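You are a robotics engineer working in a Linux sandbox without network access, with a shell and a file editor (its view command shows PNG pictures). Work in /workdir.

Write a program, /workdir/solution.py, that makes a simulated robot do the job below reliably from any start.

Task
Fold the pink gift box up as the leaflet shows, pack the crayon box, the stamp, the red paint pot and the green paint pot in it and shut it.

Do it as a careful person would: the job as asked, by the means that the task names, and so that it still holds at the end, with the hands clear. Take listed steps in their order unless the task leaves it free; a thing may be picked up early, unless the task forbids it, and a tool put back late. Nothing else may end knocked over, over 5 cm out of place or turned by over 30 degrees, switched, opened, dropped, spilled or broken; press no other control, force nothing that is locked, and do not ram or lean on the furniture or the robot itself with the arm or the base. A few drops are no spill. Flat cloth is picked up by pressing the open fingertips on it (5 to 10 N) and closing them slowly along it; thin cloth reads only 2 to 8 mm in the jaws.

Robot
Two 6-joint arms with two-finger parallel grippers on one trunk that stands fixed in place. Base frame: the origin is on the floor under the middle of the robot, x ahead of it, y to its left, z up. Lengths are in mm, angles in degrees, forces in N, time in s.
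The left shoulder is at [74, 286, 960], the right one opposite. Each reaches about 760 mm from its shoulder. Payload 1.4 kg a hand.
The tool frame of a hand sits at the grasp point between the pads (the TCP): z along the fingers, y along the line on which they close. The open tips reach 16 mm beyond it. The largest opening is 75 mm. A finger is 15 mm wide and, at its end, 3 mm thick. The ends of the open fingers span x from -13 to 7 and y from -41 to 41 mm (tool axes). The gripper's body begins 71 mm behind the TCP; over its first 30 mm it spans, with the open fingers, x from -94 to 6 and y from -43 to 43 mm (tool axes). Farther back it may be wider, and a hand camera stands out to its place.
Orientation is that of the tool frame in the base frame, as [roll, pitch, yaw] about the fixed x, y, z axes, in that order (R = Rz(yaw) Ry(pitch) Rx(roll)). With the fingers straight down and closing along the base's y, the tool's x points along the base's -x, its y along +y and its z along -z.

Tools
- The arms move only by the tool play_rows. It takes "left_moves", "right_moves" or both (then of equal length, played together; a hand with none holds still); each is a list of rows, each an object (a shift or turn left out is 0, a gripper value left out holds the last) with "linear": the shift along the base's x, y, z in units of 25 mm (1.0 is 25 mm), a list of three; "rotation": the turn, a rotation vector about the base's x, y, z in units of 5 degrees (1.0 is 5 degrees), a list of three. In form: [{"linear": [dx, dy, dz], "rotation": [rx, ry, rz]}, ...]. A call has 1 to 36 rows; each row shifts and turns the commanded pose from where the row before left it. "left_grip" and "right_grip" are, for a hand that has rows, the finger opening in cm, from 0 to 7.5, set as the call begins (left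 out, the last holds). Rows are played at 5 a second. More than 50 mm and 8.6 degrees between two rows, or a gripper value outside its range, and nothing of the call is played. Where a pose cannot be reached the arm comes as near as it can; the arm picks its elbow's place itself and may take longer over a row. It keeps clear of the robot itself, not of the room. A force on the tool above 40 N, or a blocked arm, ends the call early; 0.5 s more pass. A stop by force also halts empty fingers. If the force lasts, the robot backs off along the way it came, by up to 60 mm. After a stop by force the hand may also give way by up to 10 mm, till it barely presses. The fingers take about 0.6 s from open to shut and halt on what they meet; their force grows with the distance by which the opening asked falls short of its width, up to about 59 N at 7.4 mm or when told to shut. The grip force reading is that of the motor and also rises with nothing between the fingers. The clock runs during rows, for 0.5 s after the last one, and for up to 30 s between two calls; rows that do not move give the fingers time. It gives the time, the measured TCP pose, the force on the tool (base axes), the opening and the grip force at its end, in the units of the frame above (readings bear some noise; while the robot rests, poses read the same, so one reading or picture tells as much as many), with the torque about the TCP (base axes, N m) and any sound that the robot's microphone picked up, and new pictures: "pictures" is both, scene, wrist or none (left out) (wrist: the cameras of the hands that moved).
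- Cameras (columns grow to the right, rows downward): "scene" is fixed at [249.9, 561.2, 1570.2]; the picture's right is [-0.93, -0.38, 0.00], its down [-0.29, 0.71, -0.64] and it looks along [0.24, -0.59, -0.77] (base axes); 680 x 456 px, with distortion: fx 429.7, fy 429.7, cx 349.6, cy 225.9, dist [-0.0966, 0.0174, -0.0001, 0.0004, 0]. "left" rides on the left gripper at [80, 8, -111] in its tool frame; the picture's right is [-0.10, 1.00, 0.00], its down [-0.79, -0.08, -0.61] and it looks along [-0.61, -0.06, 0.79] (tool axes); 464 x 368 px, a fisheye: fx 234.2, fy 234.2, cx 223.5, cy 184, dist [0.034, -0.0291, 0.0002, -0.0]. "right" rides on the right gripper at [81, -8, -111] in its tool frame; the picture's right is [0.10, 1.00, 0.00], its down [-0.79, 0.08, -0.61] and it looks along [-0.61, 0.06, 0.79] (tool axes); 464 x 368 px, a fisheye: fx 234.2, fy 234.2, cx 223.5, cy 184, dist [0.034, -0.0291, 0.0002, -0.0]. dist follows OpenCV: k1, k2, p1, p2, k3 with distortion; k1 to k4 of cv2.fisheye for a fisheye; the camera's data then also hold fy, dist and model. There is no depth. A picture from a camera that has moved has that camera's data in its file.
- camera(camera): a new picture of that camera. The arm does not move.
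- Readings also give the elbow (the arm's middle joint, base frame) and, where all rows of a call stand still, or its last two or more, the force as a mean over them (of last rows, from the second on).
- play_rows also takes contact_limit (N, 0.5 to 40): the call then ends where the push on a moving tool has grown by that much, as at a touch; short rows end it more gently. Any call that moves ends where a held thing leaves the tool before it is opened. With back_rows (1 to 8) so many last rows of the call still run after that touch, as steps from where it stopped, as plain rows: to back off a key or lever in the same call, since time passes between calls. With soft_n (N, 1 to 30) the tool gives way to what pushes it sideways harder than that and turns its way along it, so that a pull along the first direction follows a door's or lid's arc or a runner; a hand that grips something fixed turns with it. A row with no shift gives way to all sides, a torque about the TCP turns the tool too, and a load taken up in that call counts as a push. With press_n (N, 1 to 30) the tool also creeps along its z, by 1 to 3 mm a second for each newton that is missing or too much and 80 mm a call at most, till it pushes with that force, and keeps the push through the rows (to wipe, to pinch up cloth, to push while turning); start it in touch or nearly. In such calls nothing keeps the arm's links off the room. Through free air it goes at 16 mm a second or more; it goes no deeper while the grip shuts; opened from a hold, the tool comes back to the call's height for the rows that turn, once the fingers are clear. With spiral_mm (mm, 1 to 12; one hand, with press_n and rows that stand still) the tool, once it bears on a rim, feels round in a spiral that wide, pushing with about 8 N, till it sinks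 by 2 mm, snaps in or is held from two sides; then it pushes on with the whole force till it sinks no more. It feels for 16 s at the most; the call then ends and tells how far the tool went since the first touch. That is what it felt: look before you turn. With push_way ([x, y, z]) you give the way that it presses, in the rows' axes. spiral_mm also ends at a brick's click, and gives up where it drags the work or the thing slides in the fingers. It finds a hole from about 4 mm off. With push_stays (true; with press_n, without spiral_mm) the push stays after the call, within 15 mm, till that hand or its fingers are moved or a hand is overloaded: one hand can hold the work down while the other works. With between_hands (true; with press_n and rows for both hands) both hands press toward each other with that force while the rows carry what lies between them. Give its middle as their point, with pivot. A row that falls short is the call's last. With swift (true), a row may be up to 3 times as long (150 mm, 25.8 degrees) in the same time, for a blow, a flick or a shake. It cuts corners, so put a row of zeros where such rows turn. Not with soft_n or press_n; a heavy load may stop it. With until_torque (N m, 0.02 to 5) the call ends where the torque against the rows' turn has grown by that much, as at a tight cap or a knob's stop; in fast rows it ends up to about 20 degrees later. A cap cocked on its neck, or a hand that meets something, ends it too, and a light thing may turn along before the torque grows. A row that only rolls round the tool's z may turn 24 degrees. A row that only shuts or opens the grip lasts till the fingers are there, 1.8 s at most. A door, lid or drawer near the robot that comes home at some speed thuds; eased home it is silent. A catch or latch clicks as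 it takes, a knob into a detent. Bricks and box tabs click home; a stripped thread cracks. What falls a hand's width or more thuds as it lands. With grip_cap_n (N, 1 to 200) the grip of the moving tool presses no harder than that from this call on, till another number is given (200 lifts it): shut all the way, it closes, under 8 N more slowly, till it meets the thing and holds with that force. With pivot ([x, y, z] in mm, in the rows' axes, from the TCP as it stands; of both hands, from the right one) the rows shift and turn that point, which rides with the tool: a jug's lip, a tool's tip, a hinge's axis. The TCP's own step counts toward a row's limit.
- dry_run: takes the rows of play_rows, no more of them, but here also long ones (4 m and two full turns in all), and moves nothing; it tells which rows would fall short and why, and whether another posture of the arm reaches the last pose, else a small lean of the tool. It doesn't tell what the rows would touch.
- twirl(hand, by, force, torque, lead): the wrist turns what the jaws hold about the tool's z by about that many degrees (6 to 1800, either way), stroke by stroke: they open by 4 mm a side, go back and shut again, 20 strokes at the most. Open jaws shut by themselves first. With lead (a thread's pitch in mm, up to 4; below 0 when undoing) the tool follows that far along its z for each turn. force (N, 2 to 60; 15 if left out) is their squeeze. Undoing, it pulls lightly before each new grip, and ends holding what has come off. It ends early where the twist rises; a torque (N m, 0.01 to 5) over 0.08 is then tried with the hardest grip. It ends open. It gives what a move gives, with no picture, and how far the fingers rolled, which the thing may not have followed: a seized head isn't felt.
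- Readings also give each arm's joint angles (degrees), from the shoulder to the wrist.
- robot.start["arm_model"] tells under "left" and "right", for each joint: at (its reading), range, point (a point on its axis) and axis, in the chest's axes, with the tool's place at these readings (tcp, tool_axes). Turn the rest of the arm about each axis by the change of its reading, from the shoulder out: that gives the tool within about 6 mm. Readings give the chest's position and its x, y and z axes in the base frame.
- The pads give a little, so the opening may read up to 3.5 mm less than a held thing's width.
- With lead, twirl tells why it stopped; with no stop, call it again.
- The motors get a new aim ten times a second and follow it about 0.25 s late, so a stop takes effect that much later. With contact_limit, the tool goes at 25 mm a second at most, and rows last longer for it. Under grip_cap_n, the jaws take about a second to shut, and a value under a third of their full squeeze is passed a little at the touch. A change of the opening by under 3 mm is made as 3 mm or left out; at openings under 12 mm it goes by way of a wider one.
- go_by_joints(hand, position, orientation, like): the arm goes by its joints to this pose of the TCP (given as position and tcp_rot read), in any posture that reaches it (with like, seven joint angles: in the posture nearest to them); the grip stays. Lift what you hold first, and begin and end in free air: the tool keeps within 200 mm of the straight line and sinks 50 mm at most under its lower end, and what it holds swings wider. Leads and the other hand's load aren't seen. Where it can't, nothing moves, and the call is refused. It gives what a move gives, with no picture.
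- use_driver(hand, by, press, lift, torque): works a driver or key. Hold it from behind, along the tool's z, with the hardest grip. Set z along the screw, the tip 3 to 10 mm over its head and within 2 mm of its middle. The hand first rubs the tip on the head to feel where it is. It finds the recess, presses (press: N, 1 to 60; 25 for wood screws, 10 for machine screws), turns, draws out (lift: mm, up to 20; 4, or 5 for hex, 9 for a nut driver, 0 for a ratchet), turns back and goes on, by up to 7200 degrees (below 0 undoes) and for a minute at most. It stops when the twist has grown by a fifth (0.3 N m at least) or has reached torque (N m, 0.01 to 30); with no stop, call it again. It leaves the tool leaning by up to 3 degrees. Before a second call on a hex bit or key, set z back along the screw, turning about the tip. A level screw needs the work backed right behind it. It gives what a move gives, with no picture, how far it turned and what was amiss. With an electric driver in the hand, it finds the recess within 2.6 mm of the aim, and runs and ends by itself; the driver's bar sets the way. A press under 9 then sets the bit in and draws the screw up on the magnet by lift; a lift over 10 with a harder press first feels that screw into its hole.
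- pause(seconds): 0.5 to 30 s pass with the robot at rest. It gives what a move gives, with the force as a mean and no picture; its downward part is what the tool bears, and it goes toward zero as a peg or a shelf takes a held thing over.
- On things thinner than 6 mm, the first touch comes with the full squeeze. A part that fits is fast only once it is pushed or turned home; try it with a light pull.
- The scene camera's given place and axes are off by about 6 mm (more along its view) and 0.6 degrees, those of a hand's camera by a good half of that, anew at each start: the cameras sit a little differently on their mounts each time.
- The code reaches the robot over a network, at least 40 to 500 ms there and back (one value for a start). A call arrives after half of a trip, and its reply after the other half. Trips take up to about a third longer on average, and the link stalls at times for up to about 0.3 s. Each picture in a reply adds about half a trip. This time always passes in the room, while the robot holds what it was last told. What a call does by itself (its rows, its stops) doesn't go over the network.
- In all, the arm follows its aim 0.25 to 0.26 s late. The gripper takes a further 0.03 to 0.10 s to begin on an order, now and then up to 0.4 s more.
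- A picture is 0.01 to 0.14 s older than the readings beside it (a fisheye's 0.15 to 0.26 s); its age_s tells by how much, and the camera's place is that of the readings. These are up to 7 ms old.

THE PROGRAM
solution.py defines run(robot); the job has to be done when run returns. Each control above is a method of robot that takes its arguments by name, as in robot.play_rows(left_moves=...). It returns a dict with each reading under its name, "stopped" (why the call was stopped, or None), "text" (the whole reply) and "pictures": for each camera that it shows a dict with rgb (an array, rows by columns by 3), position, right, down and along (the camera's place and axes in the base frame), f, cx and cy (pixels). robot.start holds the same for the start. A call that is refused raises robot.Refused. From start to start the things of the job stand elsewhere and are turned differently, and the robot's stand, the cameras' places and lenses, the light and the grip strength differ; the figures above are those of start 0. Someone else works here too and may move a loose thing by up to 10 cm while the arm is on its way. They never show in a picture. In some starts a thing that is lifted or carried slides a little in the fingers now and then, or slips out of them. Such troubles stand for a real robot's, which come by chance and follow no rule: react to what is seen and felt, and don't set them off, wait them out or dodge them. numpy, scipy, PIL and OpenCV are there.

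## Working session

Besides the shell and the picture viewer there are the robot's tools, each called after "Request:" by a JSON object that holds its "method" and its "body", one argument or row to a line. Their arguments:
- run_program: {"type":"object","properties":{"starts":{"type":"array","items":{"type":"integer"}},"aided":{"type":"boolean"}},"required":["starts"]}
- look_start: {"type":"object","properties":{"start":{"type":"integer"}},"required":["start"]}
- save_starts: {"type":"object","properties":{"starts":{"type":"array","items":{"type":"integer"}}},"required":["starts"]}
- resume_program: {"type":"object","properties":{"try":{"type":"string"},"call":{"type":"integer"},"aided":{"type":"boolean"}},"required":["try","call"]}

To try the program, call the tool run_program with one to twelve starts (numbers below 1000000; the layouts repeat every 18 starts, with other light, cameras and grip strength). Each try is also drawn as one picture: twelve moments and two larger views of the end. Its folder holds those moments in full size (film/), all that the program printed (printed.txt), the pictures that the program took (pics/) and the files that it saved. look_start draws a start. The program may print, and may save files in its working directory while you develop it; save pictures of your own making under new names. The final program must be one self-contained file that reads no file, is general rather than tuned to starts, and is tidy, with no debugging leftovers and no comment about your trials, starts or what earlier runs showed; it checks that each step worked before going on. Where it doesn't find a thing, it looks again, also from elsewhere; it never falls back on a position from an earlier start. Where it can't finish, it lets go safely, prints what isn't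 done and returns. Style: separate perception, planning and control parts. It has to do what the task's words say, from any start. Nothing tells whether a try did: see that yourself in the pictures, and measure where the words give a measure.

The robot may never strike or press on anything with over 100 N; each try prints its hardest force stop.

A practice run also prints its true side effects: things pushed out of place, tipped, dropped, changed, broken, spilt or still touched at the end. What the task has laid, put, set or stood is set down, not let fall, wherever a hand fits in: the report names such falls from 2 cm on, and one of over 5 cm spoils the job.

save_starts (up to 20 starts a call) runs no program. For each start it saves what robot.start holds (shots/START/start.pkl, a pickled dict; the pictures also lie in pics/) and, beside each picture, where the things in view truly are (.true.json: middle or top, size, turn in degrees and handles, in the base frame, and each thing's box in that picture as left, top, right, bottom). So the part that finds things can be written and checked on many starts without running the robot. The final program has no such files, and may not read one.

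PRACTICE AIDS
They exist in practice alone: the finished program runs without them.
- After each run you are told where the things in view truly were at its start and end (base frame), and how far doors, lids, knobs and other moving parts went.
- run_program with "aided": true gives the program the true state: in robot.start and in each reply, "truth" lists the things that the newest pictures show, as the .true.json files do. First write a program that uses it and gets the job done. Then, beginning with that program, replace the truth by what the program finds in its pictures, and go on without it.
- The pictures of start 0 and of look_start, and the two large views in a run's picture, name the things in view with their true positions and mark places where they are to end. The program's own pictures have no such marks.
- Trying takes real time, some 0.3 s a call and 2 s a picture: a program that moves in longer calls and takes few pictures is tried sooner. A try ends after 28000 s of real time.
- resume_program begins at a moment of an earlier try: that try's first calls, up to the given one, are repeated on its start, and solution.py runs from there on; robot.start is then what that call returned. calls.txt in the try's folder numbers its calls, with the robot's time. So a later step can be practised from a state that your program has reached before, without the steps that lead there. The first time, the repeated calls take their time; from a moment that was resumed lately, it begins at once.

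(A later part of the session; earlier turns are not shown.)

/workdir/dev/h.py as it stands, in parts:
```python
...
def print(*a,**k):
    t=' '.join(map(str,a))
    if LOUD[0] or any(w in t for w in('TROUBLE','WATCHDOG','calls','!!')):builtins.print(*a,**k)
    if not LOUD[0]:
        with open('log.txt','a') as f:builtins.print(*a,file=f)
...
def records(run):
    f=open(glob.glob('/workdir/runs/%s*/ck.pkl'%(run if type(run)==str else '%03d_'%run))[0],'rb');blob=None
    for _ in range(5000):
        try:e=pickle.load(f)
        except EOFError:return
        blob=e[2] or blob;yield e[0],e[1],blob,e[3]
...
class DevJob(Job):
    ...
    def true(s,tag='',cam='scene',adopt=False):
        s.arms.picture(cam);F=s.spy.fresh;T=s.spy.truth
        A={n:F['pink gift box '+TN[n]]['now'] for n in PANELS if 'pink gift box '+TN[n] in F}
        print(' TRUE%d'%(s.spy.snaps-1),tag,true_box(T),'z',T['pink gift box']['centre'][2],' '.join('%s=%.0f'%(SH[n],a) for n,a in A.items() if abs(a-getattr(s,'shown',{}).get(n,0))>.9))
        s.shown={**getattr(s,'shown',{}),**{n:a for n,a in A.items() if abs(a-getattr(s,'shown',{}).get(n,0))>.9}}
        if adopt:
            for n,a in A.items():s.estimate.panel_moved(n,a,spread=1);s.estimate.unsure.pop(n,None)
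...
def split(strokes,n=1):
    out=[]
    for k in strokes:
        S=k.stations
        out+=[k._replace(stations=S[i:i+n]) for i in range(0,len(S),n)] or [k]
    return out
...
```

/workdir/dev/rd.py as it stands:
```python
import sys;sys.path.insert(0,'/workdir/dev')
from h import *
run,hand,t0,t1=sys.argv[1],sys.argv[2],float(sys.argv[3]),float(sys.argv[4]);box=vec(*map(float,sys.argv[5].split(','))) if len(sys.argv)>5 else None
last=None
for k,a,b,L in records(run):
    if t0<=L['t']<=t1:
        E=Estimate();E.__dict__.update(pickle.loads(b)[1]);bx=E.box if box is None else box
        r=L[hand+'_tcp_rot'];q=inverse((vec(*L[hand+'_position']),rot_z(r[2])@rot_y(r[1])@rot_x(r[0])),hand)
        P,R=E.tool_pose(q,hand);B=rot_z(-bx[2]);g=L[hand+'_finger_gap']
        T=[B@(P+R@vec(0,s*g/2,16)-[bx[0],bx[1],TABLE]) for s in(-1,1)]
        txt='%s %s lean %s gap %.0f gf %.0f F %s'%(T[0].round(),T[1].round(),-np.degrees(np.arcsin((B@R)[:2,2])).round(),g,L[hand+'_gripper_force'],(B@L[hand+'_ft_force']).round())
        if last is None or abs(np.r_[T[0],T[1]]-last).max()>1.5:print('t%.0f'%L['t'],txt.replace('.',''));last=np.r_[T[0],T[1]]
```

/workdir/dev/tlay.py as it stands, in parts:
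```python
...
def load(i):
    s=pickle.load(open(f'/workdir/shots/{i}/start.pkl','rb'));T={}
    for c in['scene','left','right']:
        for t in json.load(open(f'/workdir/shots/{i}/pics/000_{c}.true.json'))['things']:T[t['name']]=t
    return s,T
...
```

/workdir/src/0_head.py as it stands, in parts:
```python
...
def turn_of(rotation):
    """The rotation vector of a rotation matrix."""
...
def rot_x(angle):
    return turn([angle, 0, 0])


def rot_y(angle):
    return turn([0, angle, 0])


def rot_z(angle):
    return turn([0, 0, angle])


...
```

View /workdir/start0/pics/000_scene.png

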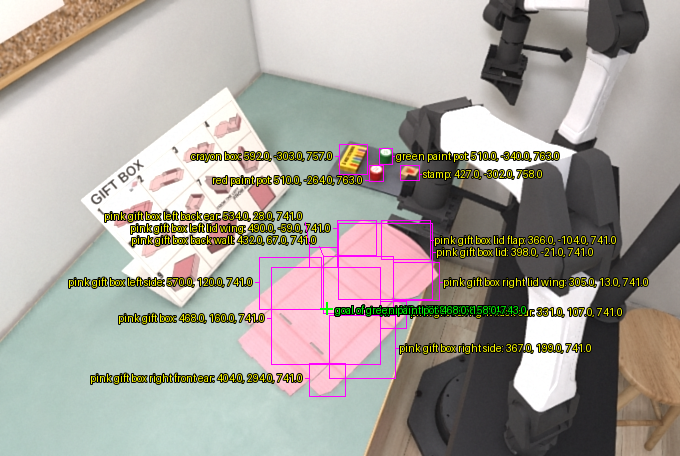

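```bash
cd /workdir; head -22 runs/073_start0/log.txt | cut -c1-150; python3 dev/rd.py 073_start0 left 20 100 | cut -c1-150 | tail -50
```

```text
== find_box call 0 t 0.0
 see1 t2 l ok 191/195 [-4.1  8.   1.4] 
 see2 t6 l ok 149/153 [-6.2 11.3  0. ] 
 see3 t9 l ok 154/164 [-6.  12.7  0.7] 
 see4 t12 l ok 86/89 [-5.8 12.5  0.6] 
 see5 t16 l ok 178/188 [-5.9 12.7  0.8] 
 TRUE6 find_box [468. 160. -21.] z 741.0 
== fold_sides_and_wings call 12 t 15.9
 see7 t20 l ok 94/101 [-7.5 14.5  0.7] 
 see8 t29 l ok 100/105 [-9.4 14.4  0.7] s- 20/15 
 see9 t38 l ok 99/104 [-8.3 13.7  0.8] s- 26/25 
 see10 t47 l ok 99/104 [-10.1  14.2   0.6] s- 35/33 
 see11 t62 l ok 100/104 [-9.  13.1  0.8] s- 68/67 
 see12 t76 l ok 101/103 [-8.9 14.   0.9] s- 73/72 
 see13 t77 l ok 137/141 [-8.4 14.5  0.8] 
 see14 t87 l ok 122/127 [-13.4  14.2   0.3] 
 see15 t93 l ok 85/88 [-12.5  12.8   0.7] 
 see16 t102 l ok 70/78 [-11.   14.1   0.7] w- 21/20 
 see17 t111 l ok 77/81 [-12.   12.8   1.5] w- 41/40 
 see18 t126 l ok 74/82 [-11.2  13.1   0.9] w- 87/85 
 see19 t132 l ok 117/120 [-13.   13.5   1. ] 
 see20 t145 l ok 131/134 [-4.8 10.6  1.4] 
t29 [-61  -2  76] [-136   -2   76] lean [0 0] gap 75 gf 0 F [ 5  2 -2]
t29 [-58  -0  76] [-133   -1   77] lean [0 0] gap 75 gf 0 F [ 5  2 -2]
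t30 [-56  -0  13] [-131   -0    9] lean [-3 -0] gap 75 gf 0 F [-4 -2  2]
t32 [-65   2  -2] [-140    2   -4] lean [-1 -1] gap 74 gf 0 F [ 2 -1 24]
t33 [-68   2  -2] [-137    1   -3] lean [-1 -1] gap 69 gf 15 F [ 2 -1 22]
t35 [-63   1  -1] [-113    0   23] lean [25 -1] gap 56 gf 6 F [ 4 -0 24]
t36 [-64   2   1] [-133    1   28] lean [21 -1] gap 74 gf 0 F [-1  0 15]
t38 [-57  -1  76] [-133   -1   76] lean [ 0 -0] gap 75 gf 0 F [ 7  0 -1]
t39 [-56  -1  13] [-131   -1    9] lean [-3 -0] gap 75 gf 0 F [-1 -1  2]
t41 [-63   2  -2] [-138    1   -4] lean [-1 -1] gap 74 gf 0 F [ 3 -1 26]
t42 [-67   0  -2] [-134    0   -3] lean [-1 -1] gap 67 gf 11 F [ 1  0 24]
t45 [-63   0  -1] [-109   -0   21] lean [25 -0] gap 51 gf 0 F [-4 -1 26]
t46 [-63   1   1] [-133    1   28] lean [22 -1] gap 74 gf 0 F [ 3  0 16]
t47 [-57  -2  75] [-132   -2   76] lean [0 0] gap 75 gf 0 F [ 7  1 -1]
t47 [-54  -2  75] [-129   -2   76] lean [0 0] gap 75 gf 0 F [ 7  1 -1]
t49 [-52  -1  12] [-127   -1    9] lean [-2  0] gap 75 gf 0 F [-3 -2  3]
t51 [-59   1  -2] [-134    1   -3] lean [-1 -1] gap 75 gf 0 F [ 2 -0 26]
t52 [-63   1  -2] [-126    1   -3] lean [-1 -1] gap 63 gf 9 F [ 1  1 27]
t54 [-55   1  -1] [-102    0   21] lean [25 -1] gap 52 gf 0 F [-5 -1 26]
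t56 [-55   2  -1] [-96   1  18] lean [26 -1] gap 45 gf 0 F [-6 -1 27]
t57 [-55   1  -1] [-87   1  14] lean [25 -1] gap 35 gf 0 F [-4 -0 26]
t58 [-56   1  -1] [-78   1  10] lean [26 -1] gap 24 gf 1 F [-6 -1 25]
t59 [-58   1  -1] [-74   1   7] lean [26 -1] gap 17 gf 6 F [-5 -2 24]
t60 [-60   2   1] [-117    2   24] lean [22 -1] gap 61 gf 0 F [ 3  1 16]
t62 [-54  -2  76] [-116   -1   76] lean [0 0] gap 62 gf 0 F [ 7 -0 -1]
t62 [-52  -2  76] [-113   -1   76] lean [0 0] gap 62 gf 0 F [ 7 -0 -1]
t63 [-40  -0  12] [-114   -0    9] lean [-3 -0] gap 74 gf 0 F [3 1 1]
t65 [-46   2  -1] [-121    2   -3] lean [-1 -1] gap 74 gf 0 F [-3 -1 27]
t66 [-48   0  -2] [-122    0   -3] lean [-1 -1] gap 74 gf 0 F [ 0  0 20]
t68 [-39   0  -1] [-106    0   29] lean [24 -1] gap 74 gf 0 F [-5 -2 26]
t70 [-39  -0  -1] [-97  -1  26] lean [25 -1] gap 64 gf 0 F [ 3  1 25]
t71 [-39   1  -1] [-88   1  21] lean [24 -1] gap 53 gf 0 F [-5  0 26]
t72 [-39   1  -1] [-80   0  18] lean [25 -1] gap 45 gf 0 F [-7 -1 24]
t73 [-40   2  -1] [-69   1  12] lean [25 -1] gap 32 gf 0 F [-5 -0 26]
t74 [-46  -0  -1] [-68  -0  10] lean [27 -1] gap 24 gf 6 F [-8 -1 24]
t75 [-48   2   1] [-105    2   24] lean [22 -1] gap 62 gf 0 F [ 6 -0 17]
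t76 [-41  -2  76] [-103   -2   77] lean [0 0] gap 62 gf 0 F [ 5  0 -1]
t77 [-70  -2  89] [-106   -2   86] lean [-6 -0] gap 36 gf 0 F [ 3 -0  0]
t80 [-69  -1  23] [-104   -1   19] lean [-6 -0] gap 36 gf 0 F [-2 -1  3]
t83 [-83  -1  21] [-86  -1  21] lean [-7 -0] gap 2 gf 25 F [1 1 1]
t85 [-84  -3  21] [-86  -3  21] lean [-7 -0] gap 2 gf 26 F [-0 -0  2]
t86 [-68  -3  23] [-104   -3   19] lean [-7 -0] gap 36 gf 0 F [-2 -0  0]
t87 [-71  -5  88] [-107   -5   85] lean [-6  0] gap 36 gf 0 F [ 0 -1 -2]
t87 [-75  -4  88] [-111   -5   84] lean [-6  0] gap 36 gf 0 F [ 0 -1 -2]
t93 [-124 -207   22] [ -49 -207   25] lean [-3  0] gap 75 gf 0 F [-1  0  0]
t93 [-127 -205   22] [ -52 -205   25] lean [-3  0] gap 75 gf 0 F [-1  0  0]
t94 [-124 -207    9] [ -49 -207   12] lean [-3  0] gap 75 gf 0 F [ 2 -1  1]
t96 [-129 -206   -3] [ -54 -206   -1] lean [-2  0] gap 74 gf 0 F [ 4 -2 25]
t97 [-124 -205   -3] [ -57 -205   -1] lean [-1 -0] gap 67 gf 14 F [-1  0 24]
t100 [-103 -208   22] [ -51 -208   -1] lean [24 -1] gap 57 gf 4 F [-2  1 26]
```

```bash
cd /workdir; for s in 0 3 9 10; do echo "#### $s"; sed -n '/TRUE.* fold_sides/p;/TRUE.* fold_front/,$p' runs/073_start$s/log.txt | cut -c1-150 | head -34; done
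```

```text
#### 0
 TRUE37 fold_sides_and_wings [ 365.  123. -181.] z 742.0 s-=72 s+=75 fe+=1 be+=1 w+=88
 TRUE51 fold_front_ears [ 365.  124. -181.] z 742.0 front=32 top=6 inner=1 fe-=83 fe+=81
== roll_front_wall call 266 t 364.2
 see52 t368 l ok 99/107 [-6.2  5.   0.3] 
 see53 t373 r ok 122/151 [-4.6  6.   0.3] fe+ 83/87 
   f 3 [-2. 68. 77.] lag [ 2.  5. -3.] F [-3.  -0.5] gap 46 gf 0
   f 5 [-2. 60. 74.] lag [ 2.  1. -1.] F [-5.  -3.6] gap 46 gf 0
   f 7 [-2. 54. 68.] lag [ 2. -0.  0.] F [-4.1 -5.2] gap 46 gf 0
   f 9 [-2. 49. 60.] lag [ 2. -2.  2.] F [-2.7 -6.2] gap 46 gf 0
   f 11 [-2. 47. 53.] lag [ 2. -4.  0.] F [-1.8 -7.7] gap 37 gf 1
   f 13 [-1. 46. 43.] lag [ 1. -5.  1.] F [-1.8 -9.3] gap 37 gf 1
   f 14 [-1. 45. 42.] lag [ 1. -3. -6.] F [ -3.1 -11.3] gap 37 gf 0
   f 14 [-2. 44. 43.] lag [  2.   0. -10.] F [ -4.2 -13.3] gap 34 gf 0
   f 14 [-1. 44. 42.] lag [ 1.  0. -9.] F [ -5.1 -15.7] gap 34 gf 0
   f 14 [-1. 43. 42.] lag [ 1.  1. -9.] F [ -6. -18.] gap 34 gf 0
   f 14 [-1. 43. 41.] lag [ 1.  1. -9.] F [ -5.8 -18.1] gap 34 gf 0
   f 14 [-1. 43. 41.] lag [ 1.  1. -9.] F [ -5.6 -18.2] gap 34 gf 0
   f 14 [-1. 43. 41.] lag [ 1.  1. -9.] F [ -5.5 -18.3] gap 34 gf 0
   f 14 [-2. 43. 41.] lag [ 2.  1. -9.] F [ -5.4 -18.4] gap 34 gf 0
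   f 14 [-2. 43. 41.] lag [ 2.  1. -9.] F [ -5.3 -18.4] gap 34 gf 0
   f 14 [-2. 43. 41.] lag [ 2.  1. -9.] F [ -5.2 -18.4] gap 34 gf 0
   f 14 [-2. 43. 41.] lag [ 2.  1. -9.] F [ -5.2 -18.5] gap 34 gf 0
   f 14 [-2. 43. 41.] lag [ 2.  1. -8.] F [ -5.1 -18.5] gap 34 gf 0
   f 14 [-2. 43. 41.] lag [ 2.  1. -8.] F [ -5.1 -18.5] gap 34 gf 0
   f 14 [-2. 43. 41.] lag [ 2.  1. -8.] F [ -5.  -18.5] gap 34 gf 0
   f 14 [-2. 43. 41.] lag [ 2.  1. -8.] F [ -5.  -18.5] gap 34 gf 0
   f 14 [-2. 43. 41.] lag [ 2.  1. -8.] F [ -5.  -18.5] gap 34 gf 0
   f 14 [-2. 43. 41.] lag [ 2.  1. -8.] F [ -5.  -18.5] gap 34 gf 0
   f 14 [-2. 43. 41.] lag [ 2.  1. -8.] F [ -4.9 -18.6] gap 34 gf 0
   f 14 [-2. 43. 41.] lag [ 2.  1. -8.] F [ -4.9 -18.6] gap 34 gf 0
   f 14 [-2. 43. 41.] lag [ 2.  1. -8.] F [ -4.9 -18.6] gap 34 gf 0
   f 14 [-2. 43. 41.] lag [ 2.  1. -8.] F [ -4.9 -18.6] gap 34 gf 0
   f 14 [-2. 43. 41.] lag [ 2.  1. -8.] F [ -4.9 -18.6] gap 34 gf 0
   f 14 [-2. 43. 41.] lag [ 2.  1. -8.] F [ -4.9 -18.6] gap 34 gf 0
#### 3
 TRUE36 fold_sides_and_wings [ 367.  134. -180.] z 742.0 s-=77 s+=78 fe+=-3 be-=-2 be+=-3 w+=89
 TRUE50 fold_front_ears [ 367.  133. -180.] z 742.0 front=31 top=8 inner=3 s+=76 fe-=83 fe+=81
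== roll_front_wall call 259 t 387.8
 see51 t391 l ok 92/105 [-5.2 -1.2 -0.4] 
 see52 t398 r ok 88/111 [-6.3 -0.5 -0.4] fe+ 83/89 
   f 3 [-2. 68. 78.] lag [ 2.  6. -4.] F [-3.  -0.6] gap 46 gf 0
   f 5 [-1. 59. 75.] lag [ 1.  2. -2.] F [-4.9 -3.9] gap 46 gf 0
   f 7 [-1. 54. 70.] lag [ 1. -0. -1.] F [-4.3 -5.9] gap 46 gf 0
   f 9 [-1. 48. 60.] lag [ 1. -1.  2.] F [-2.8 -6.9] gap 46 gf 1
   f 11 [-1. 46. 52.] lag [ 1. -4.  2.] F [-1.5 -8.1] gap 37 gf 1
   f 13 [-0. 46. 44.] lag [ 0. -5. -0.] F [ -1.8 -10. ] gap 37 gf 1
   f 16 [ 4. 42. 25.] lag [-4.  0. 11.] F [-0.3 -6.9] gap 37 gf 1
   f 18 [ 4. 46. 22.] lag [-4.  3.  4.] F [ 0.5 -3.2] gap 31 gf 1
   f 19 [ 1. 52. 23.] lag [-1.  3. -3.] F [ 0.7 -1.3] gap 25 gf 4
   >> 278 stopped in row 1 (right hand): the held thing left the tool; the commanded pose is now the measured one
   f 20 [-2. 57. 22.] lag [ 2.  2. -4.] F [ 0.7 -0.8] gap 22 gf 2
   f 21 [-1. 61. 22.] lag [ 1.  2. -5.] F [ 0.7 -0.6] gap 18 gf 3
   >> 281 stopped in row 1 (right hand): the held thing left the tool; the commanded pose is now the measured one
 see53 t430 r NO 126/200 [-69.3  16.5  -2.4] front 89/51 top 82/42 inner 97/61 s+ 86/78 fe+ 86/81 ?['front', 'top', 'inner']
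 see54 t433 r NO 49/93 [-69.3  16.5  -2.4] front 89/51 top 82/42 inner 97/61 s+ 86/78 fe+ 86/81 ?['front', 'top', 'inner']
 see55 t440 r ok 92/131 [-20.6  11.5  -1.9] front 31/51 top 77/42 inner 106/61 s+ 87/78 fe+ 86/81 
   >> 295 left hand out of reach, approached as far as the arm can: row 10 (row 10: the arm would meet the other arm; short by 9.0 mm and 5.0 degrees)
TROUBLE the left hand was halted (out of reach)
calls 295 t 442.8 real 916 cpu 12
#### 9
 TRUE38 fold_sides_and_wings [ 370.  133. -181.] z 742.0 s-=73 s+=73 w+=88
 TRUE52 fold_front_ears [ 369.  136. -181.] z 742.0 front=31 top=7 inner=2 fe-=83 fe+=81
== roll_front_wall call 278 t 374.9
 see53 t378 l ok 107/117 [-9.7  0.9  0.6] 
 see54 t384 r ok 137/159 [-10.4   2.    0.5] 
   f 3 [-2. 67. 78.] lag [ 2.  6. -4.] F [-2.8 -0.6] gap 46 gf 0
   f 6 [-2. 58. 74.] lag [ 2.  4. -2.] F [-4.2 -3.4] gap 46 gf 0
   f 8 [-2. 51. 67.] lag [ 2. -1. -2.] F [-3.2 -6.3] gap 46 gf 0
   f 10 [-2. 49. 57.] lag [ 2. -5.  2.] F [-2.4 -7.8] gap 38 gf 0
   f 12 [-2. 47. 49.] lag [ 2. -5.  0.] F [-1.7 -9.4] gap 38 gf 1
   f 13 [-2. 45. 43.] lag [ 2. -3. -3.] F [ -2.8 -11.8] gap 35 gf 0
   f 13 [-1. 45. 43.] lag [ 1. -2. -6.] F [ -4.  -13.3] gap 35 gf 0
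   f 13 [-1. 44. 43.] lag [ 1. -2. -6.] F [ -5.1 -15.1] gap 35 gf 0
   f 14 [-1. 44. 42.] lag [ 1. -1. -6.] F [ -6.  -16.9] gap 35 gf 0
   f 14 [-1. 44. 42.] lag [  1.   0. -10.] F [ -6.5 -17.8] gap 35 gf 0
   f 14 [-1. 44. 42.] lag [ 1.  0. -9.] F [ -6.3 -17.9] gap 35 gf 0
   f 14 [-1. 44. 42.] lag [ 1.  0. -9.] F [ -6.1 -18. ] gap 35 gf 0
   f 14 [-1. 44. 42.] lag [ 1.  0. -9.] F [ -5.9 -18.1] gap 35 gf 0
   f 14 [-1. 44. 41.] lag [ 1. -0. -9.] F [ -5.8 -18.2] gap 35 gf 0
   f 14 [-1. 44. 41.] lag [ 1. -0. -9.] F [ -5.7 -18.2] gap 35 gf 0
   f 14 [-1. 44. 42.] lag [ 1.  0. -9.] F [ -5.6 -18.3] gap 35 gf 0
   f 14 [-1. 44. 41.] lag [ 1. -0. -9.] F [ -5.6 -18.3] gap 35 gf 0
   f 14 [-1. 44. 41.] lag [ 1. -0. -9.] F [ -5.5 -18.3] gap 35 gf 0
   f 14 [-1. 44. 41.] lag [ 1. -0. -9.] F [ -5.5 -18.3] gap 35 gf 0
   f 14 [-1. 44. 41.] lag [ 1. -0. -9.] F [ -5.5 -18.3] gap 35 gf 0
   f 14 [-1. 44. 41.] lag [ 1. -0. -9.] F [ -5.5 -18.3] gap 35 gf 0
   f 14 [-1. 44. 41.] lag [ 1. -0. -9.] F [ -5.4 -18.4] gap 35 gf 0
   f 14 [-1. 44. 41.] lag [ 1. -0. -9.] F [ -5.4 -18.4] gap 35 gf 0
   f 14 [-1. 44. 41.] lag [ 1. -0. -9.] F [ -5.4 -18.4] gap 35 gf 0
   f 14 [-1. 44. 41.] lag [ 1. -0. -9.] F [ -5.4 -18.4] gap 35 gf 0
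   f 14 [-1. 44. 41.] lag [ 1. -0. -9.] F [ -5.4 -18.4] gap 35 gf 0
   f 14 [-1. 44. 41.] lag [ 1. -0. -9.] F [ -5.4 -18.4] gap 35 gf 0
   f 14 [-1. 44. 41.] lag [ 1. -0. -9.] F [ -5.4 -18.4] gap 35 gf 0
   f 14 [-1. 44. 41.] lag [ 1. -0. -8.] F [ -5.4 -18.4] gap 35 gf 0
#### 10
 TRUE37 fold_sides_and_wings [ 355.  130. -181.] z 742.0 s-=75 s+=78 fe+=-5 be+=-5 w+=88
 TRUE51 fold_front_ears [ 356.  131. -181.] z 742.0 front=31 top=3 inner=10 fe-=83 fe+=82
== roll_front_wall call 263 t 384.7
 see52 t388 l ok 109/117 [3.  3.  0.7] top 10/3 inner 1/10 
 see53 t394 r ok 114/172 [2.9 5.  0.7] top 10/3 inner 1/10 fe+ 83/88 
   f 3 [-1. 65. 81.] lag [ 1.  8. -7.] F [-2.9 -1.2] gap 46 gf 0
   f 6 [-1. 55. 76.] lag [ 1.  6. -3.] F [-4.  -4.1] gap 46 gf 0
   f 8 [-1. 48. 66.] lag [ 1.  2. -0.] F [-2.  -6.2] gap 46 gf 0
   f 10 [-1. 47. 58.] lag [ 1. -3.  0.] F [-1.  -7.8] gap 38 gf 1
   f 13 [-3. 47. 46.] lag [ 3. -6.  3.] F [ 0.1 -8.6] gap 38 gf 1
   f 16 [ 1. 47. 30.] lag [-1. -4.  6.] F [ 0.  -8.2] gap 38 gf 2
   f 18 [ 1. 46. 25.] lag [-1.  3.  1.] F [ 0.5 -5.2] gap 32 gf 1
   f 19 [ 0. 52. 22.] lag [-0.  3. -2.] F [ 0.8 -3.1] gap 26 gf 1
   f 20 [ 0. 56. 22.] lag [-0.  3. -3.] F [ 1.  -2.4] gap 23 gf 1
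   f 21 [-1. 59. 22.] lag [ 1.  3. -4.] F [ 1.2 -2. ] gap 20 gf 4
   >> 283 stopped in row 1 (right hand): the held thing left the tool; the commanded pose is now the measured one
 see54 t424 r ok 136/215 [-1.4 14.5  0. ] front 25/51 top 81/39 inner 110/60 s+ 87/78 fe- 89/83 fe+ 89/82 
   >> 293 left hand out of reach, approached as far as the arm can: row 12 (row 12: the arm would meet the other arm; short by 9.0 mm and 7.0 degrees)
TROUBLE the left hand was halted (out of reach)
calls 293 t 427.5 real 877 cpu 12
```

```bash
cd /workdir; cat > /tmp/a.py <<'E'
import sys;sys.path.insert(0,'/workdir/dev')
from h import *
import glob
for d in sorted(glob.glob('/workdir/runs/0[5-7]*/ck.pkl')):
    run=d.split('/')[3]
    R=list(records(run))
    for i,(k,a,b,L) in enumerate(R):
        if L.get('stopped') and i+2<len(R) and i>0 and R[i-1][3]['t']!=L['t']:
            h='right' if 'right hand' in L['stopped'] else 'left';o='left' if h=='right' else 'right'
            print(run,i,'t%.0f'%L['t'],L['stopped'][:75])
            for n in(i-1,i,i+1,i+2):print('     ',o,np.round(R[n][3][o+'_position'],1),np.round(R[n][3][o+'_ft_force']),'cmd',R[n][1]['command'][o][0].round())
E
python3 /tmp/a.py | head -120; python3 - <<'E'
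import json,glob
for i in range(18):
    T={t['name']:t for t in json.load(open(f'/workdir/shots/{i}/pics/000_scene.true.json'))['things']}
    b=T['pink gift box'];print(i,b['centre'],round(b['yaw']-180))
E
```

```text
073_start10 283 t411 stopped in row 1 (right hand): the held thing left the tool; the commanded 
      left [293.1 182.5 756.6] [-2.  0. 29.] cmd [239. 213. 733.]
      left [300.2 177.  762.2] [0. 0. 2.] cmd [239. 213. 733.]
      left [300.  177.3 762.1] [-1.  0.  2.] cmd [239. 213. 733.]
      left [299.9 177.4 762. ] [-1.  0.  3.] cmd [239. 213. 733.]
073_start14 282 t448 stopped in row 1 (right hand): the held thing left the tool; the commanded 
      left [297.  185.5 757.2] [-2. -2. 26.] cmd [251. 214. 730.]
      left [303.2 179.4 761.8] [-0. -1.  1.] cmd [251. 214. 730.]
      left [303.1 179.8 761.7] [ 0. -0.  2.] cmd [251. 214. 730.]
      left [302.9 180.  761.5] [ 0. -0.  4.] cmd [251. 214. 730.]
073_start14 321 t508 stopped in row 1 (right hand): the force on the tool passed its limit at 40
      left [328.1 174.9 761.4] [-1. -0.  6.] cmd [272. 208. 724.]
      left [328.4 173.5 762.3] [ 0. -1. -0.] cmd [272. 208. 724.]
      left [328.3 173.7 762.2] [ 0.  0. -0.] cmd [272. 208. 724.]
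      left [328.3 173.7 762.2] [ 1. -0. -0.] cmd [272. 208. 724.]
073_start3 278 t413 stopped in row 1 (right hand): the held thing left the tool; the commanded 
      left [303.6 180.3 757.2] [-2. -1. 25.] cmd [243. 212. 734.]
      left [311.6 175.4 763.4] [-0.  1.  2.] cmd [243. 212. 734.]
      left [311.4 175.7 763.3] [-1.  1.  3.] cmd [243. 212. 734.]
      left [311.1 175.7 763.2] [-1.  0.  4.] cmd [243. 212. 734.]
073_start3 281 t416 stopped in row 1 (right hand): the held thing left the tool; the commanded 
      left [311.1 175.7 763.2] [-1.  0.  4.] cmd [243. 212. 734.]
      left [311.6 175.4 763.6] [0. 0. 1.] cmd [243. 212. 734.]
      left [311.5 175.4 763.5] [-0. -0.  1.] cmd [243. 212. 734.]
      left [311.5 175.5 763.6] [0. 1. 0.] cmd [243. 212. 734.]
0 [468.0, 160.0, 741.0] -21
1 [430.0, 256.0, 741.0] -19
2 [439.0, 268.0, 741.0] -332
3 [393.0, 248.0, 741.0] -333
4 [477.0, 191.0, 741.0] -336
5 [498.0, 237.0, 741.0] -351
6 [399.0, 164.0, 741.0] -328
7 [362.0, 237.0, 741.0] -13
8 [414.0, 241.0, 741.0] -1
9 [484.0, 127.0, 741.0] -8
10 [440.0, 271.0, 741.0] -341
11 [401.0, 124.0, 741.0] -359
12 [440.0, 128.0, 741.0] -34
13 [461.0, 213.0, 741.0] -5
14 [497.0, 198.0, 741.0] -340
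15 [438.0, 107.0, 741.0] -22
16 [441.0, 211.0, 741.0] -26
17 [356.0, 318.0, 741.0] 0
```

```bash
cd /workdir; cat > /tmp/a.py <<'E'
import sys;sys.path.insert(0,'/workdir/dev')
from h import *
for run,i0 in(('073_start10',283),('073_start14',282)):
    R=list(records(run));stale=R[i0][1]['command']['left']
    print(run,'loaded',R[i0-1][3]['left_position'],R[i0-1][3]['left_tcp_rot'],'after',R[i0][3]['left_position'],R[i0][3]['left_tcp_rot'])
    for n in range(i0,i0+12):
        if n>=len(R):break
        c=R[n][1]['command']['left'];L=R[n][3]
        print(n,L['t'],np.array(L['left_position'])-(c[0]-stale[0]),np.round(L['left_ft_force']),L['stopped'])
R=list(records('073_start10'))
print([l for l in R[283][3]['text'].split('\n')][:6])
for n in range(20,60):
    c=R[n][1]['command']['left'];L=R[n][3]
    if L['left_position'][2]>800:print(np.array(L['left_position'])-c[0],end=' ')
E
python3 /tmp/a.py
```

```text
073_start10 loaded [293.1, 182.5, 756.6] [-171.7, 23.4, 90.8] after [300.2, 177.0, 762.2] [-173.4, 24.9, 89.7]
283 411.0 [300.2 177.  762.2] [0. 0. 2.] stopped in row 1 (right hand): the held thing left the tool; the commanded pose is now the measured one
284 412.0 [300.  177.3 762.1] [-1.  0.  2.] None
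285 413.5 [299.9 177.4 762. ] [-1.  0.  3.] None
286 414.3 [299.8 177.5 762. ] [-0.  0.  3.] None
287 415.3 [299.7 177.5 761.9] [-1. -1.  3.] None
288 417.0 [299.9 177.2 762.4] [-1.  0.  2.] None
289 418.3 [304.1 175.7 759.6] [ 2. -0.  2.] None
290 420.6 [292.8 184.9 755.6] [ 4. -2. -2.] None
291 424.0 [294.  181.3 757.3] [-4.  0.  1.] None
292 424.0 [294.  181.3 757.3] [-4.  0.  1.] None
293 427.5 [239.1 213.3 732.7] [ 2. -1. -0.] None
073_start14 loaded [297.0, 185.5, 757.2] [-169.8, 23.1, 94.6] after [303.2, 179.4, 761.8] [-171.1, 24.8, 93.8]
282 448.5 [303.2 179.4 761.8] [-0. -1.  1.] stopped in row 1 (right hand): the held thing left the tool; the commanded pose is now the measured one
283 449.9 [303.1 179.8 761.7] [ 0. -0.  2.] None
284 451.9 [302.9 180.  761.5] [ 0. -0.  4.] None
285 453.1 [303.1 180.3 761.7] [-1. -0.  6.] None
286 454.9 [303.3 180.5 761.7] [0. 0. 2.] None
287 455.9 [302.9 180.7 761.8] [-0. -0.  2.] None
288 458.0 [302.7 180.8 761.7] [-1. -1.  3.] None
289 459.8 [302.6 180.8 761.7] [-1. -1.  2.] None
290 461.3 [305.6 180.2 760.2] [ 2. -2.  2.] None
291 463.8 [296.2 187.8 755.1] [-0. -1. -2.] None
292 467.2 [296.9 183.3 758.6] [-2. -0. -1.] None
293 467.2 [296.9 183.3 758.6] [-2. -0. -1.] None
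['t: 411.0', 'left_position: [300.2, 177.0, 762.2]', 'left_tcp_rot: [-173.4, 24.9, 89.7]', 'left_ft_force: [0.0, 0.3, 1.6]', 'left_torque: [-0.08, -0.06, -0.06]', 'left_finger_gap: 59.1']
[ 1.6 -1.2 -1.1] [ 1.6 -1.2 -1.1] [-0.3 -1.  -0.1] [-0.3 -1.  -0.1] [ 0.8 -0.  -2.6] [ 0.8 -0.  -2.6] [ 0.9 -0.7 -2. ] [ 0.9 -0.7 -2. ] [ 1.1 -1.2 -2.9] [ 1.1 -1.2 -2.9] [-0.9  0.7 -0.5] 
```

```bash
cd /workdir; cat > /tmp/a.py <<'E'
import sys;sys.path.insert(0,'/workdir/dev')
from h import *
import glob
for d in sorted(glob.glob('/workdir/runs/0[5-7]*/ck.pkl')):
    run=d.split('/')[3]
    R=list(records(run));n=0
    for i,(k,a,b,L) in enumerate(R):
        if 'out of reach' in L.get('text','') and i>0 and R[i-1][3]['t']!=L['t'] and n<2 and i+3<len(R):
            n+=1;t=[l for l in L['text'].split('\n') if 'out of reach' in l];print(run,i,t,L['stopped'])
            for m in range(i-1,i+4):
              for o in HANDS:print('     ',o,np.round(R[m][3][o+'_position'],1),np.round(R[m][3][o+'_ft_force']),'cmd',R[m][1]['command'][o][0].round(),end='')
              print()
E
python3 /tmp/a.py | head -60; grep -h '>>' runs/073*/log.txt | cut -c8-120 | sed 's/^[0-9 ]*//' | sort | uniq -c
```

```text
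073_start17 17 ["left hand out of reach, approached as far as the arm can: row 1 (row 1: the arm would meet the robot's body; short by 9.0 mm and 2.0 degrees)"] None
      left [250.4 317.8 753.8] [ 0.  1. 26.] cmd [221. 329. 738.]      right [ 300.5 -332.   946.3] [ 2. -0.  1.] cmd [ 300. -330.  946.]
      left [251.2 319.1 753.5] [-1. -1. 27.] cmd [251. 319. 754.]      right [ 300.5 -332.   946.3] [2. 0. 0.] cmd [ 300. -330.  946.]
      left [255.7 319.2 755.3] [ 2.  0. 22.] cmd [251. 319. 756.]      right [ 300.5 -331.9  946.3] [ 1.  0. -0.] cmd [ 300. -330.  946.]
      left [249.8 322.8 755.7] [5. 1. 9.] cmd [250. 323. 756.]      right [ 300.5 -331.9  946.3] [1. 0. 0.] cmd [ 300. -330.  946.]
      left [249.8 322.8 755.7] [5. 1. 9.] cmd [250. 323. 756.]      right [ 300.5 -331.9  946.3] [1. 0. 0.] cmd [ 300. -330.  946.]
      1 heard: click, click
      3 left hand out of reach, approached as far as the arm can: row 1 (row 1: the arm would meet the robot's body; sh
      1 left hand out of reach, approached as far as the arm can: row 10 (row 10: the arm would meet the other arm; sh
      1 left hand out of reach, approached as far as the arm can: row 12 (row 12: the arm would meet the other arm; sh
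      1 stopped in row 1 (right hand): the force on the tool passed its limit at 40 N (the readings are from after the
      4 stopped in row 1 (right hand): the held thing left the tool; the commanded pose is now the measured one
```

```bash
cd /workdir; cat > /tmp/a.py <<'E'
import sys;sys.path.insert(0,'/workdir/dev')
from h import *
for run in('073_start10','073_start14','073_start3'):
    R=list(records(run));print(run);last=None
    for n in range(225,len(R)):
        c=R[n][1]['command']['right'];L=R[n][3]
        if L['t']==last:continue
        last=L['t']
        if L['stopped']:print('\n STOP',n,L['stopped'][30:60])
        r=L['right_tcp_rot'];Rm=rot_z(r[2])@rot_y(r[1])@rot_x(r[0])
        if L['right_position'][2]>835 and abs(np.array(L['right_position'])-np.array(R[n-1][3]['right_position'])).max()>3:print(n,np.array(L['right_position'])-c[0],turn_of(Rm@c[1].T),end=' | ')
    print()
E
python3 /tmp/a.py
```

```text
073_start10
232 [-1.2 -1.5  0.2] [-0.4 -0.  -0.6] | 241 [ 1.3  0.4 -4.7] [-0.2  0.3  0. ] | 243 [-1.9 -2.6 -0.4] [0.1 0.4 0.3] | 252 [-0.4 -2.6 -2.9] [-0.1  0.  -0.3] | 259 [ -2.7 -13.7  -3.1] [-3.3  0.5 -0.2] | 260 [ 1.9  0.8 -4.8] [-0.3 -0.2 -0.3] | 
 STOP 283  the held thing left the tool;
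288 [-4.1  0.5 -5. ] [-0.5  0.9 -0. ] | 
073_start14
226 [-0.5 -1.   1.5] [-0.1 -0.1 -0.7] | 235 [-1.1 -0.7 -5.1] [-0.2  0.4 -0.1] | 237 [-0.7 -1.6 -0.7] [0.1 0.4 0.3] | 246 [-2.1 -0.6 -3.8] [-0.2  0.4  0. ] | 253 [ -3.9 -15.   -3.8] [-3.6  0.4 -0.1] | 254 [ 2.6  0.5 -3.9] [-0.2 -0.4 -0. ] | 
 STOP 282  the held thing left the tool;
289 [ 0.1  0.1 -8.4] [-0.6 -0.1  0. ] | 296 [  1.7 -13.8 -19.7] [-3.6  0.9 -1.1] | 297 [ -2.6 -10.2 -19.3] [-3.5  1.  -0.4] | 299 [-1.  -1.5 -4.8] [-0.8 -0.1 -0.5] | 
 STOP 321  the force on the tool passed 
323 [-0.2 -2.1 -6.8] [-0.8  0.4  0.1] | 328 [-0.2 -0.2 -5.3] [-0.5  0.4  0.3] | 355 [-0.1 -2.  -6.7] [-0.4  0.1  0.1] | 360 [-0.  -1.8 -5.8] [-1.   0.4  0.5] | 362 [ 1.6 -1.3 -0.9] [ 0.6 -0.2 -0.3] | 365 [ 0.3 -1.7 -1.4] [ 0.5 -0.4  0.4] | 
073_start3
228 [ 1.  -2.2  2.9] [ 0.1 -0.3 -0.2] | 237 [-1.8 -1.  -5.7] [-0.1  0.3  0.1] | 239 [-1.5 -0.8 -2.2] [-0.2  0.2  0.5] | 248 [-3.  -0.6 -2.6] [-0.3  0.   0.1] | 255 [ -4.6 -13.9  -3.5] [-3.4  0.2 -0.2] | 256 [ 0.6  0.7 -0.9] [-0.2 -0.2  0.3] | 
 STOP 278  the held thing left the tool;

 STOP 281  the held thing left the tool;
286 [-0.4 -0.1 -2.7] [-0.   0.5  0.1] | 291 [-0.4 -0.6 -2.7] [-0.5  0.5  0.3] | 293 [ 1.5 -2.2  0.5] [ 0.1 -0.1 -0.2] | 
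```

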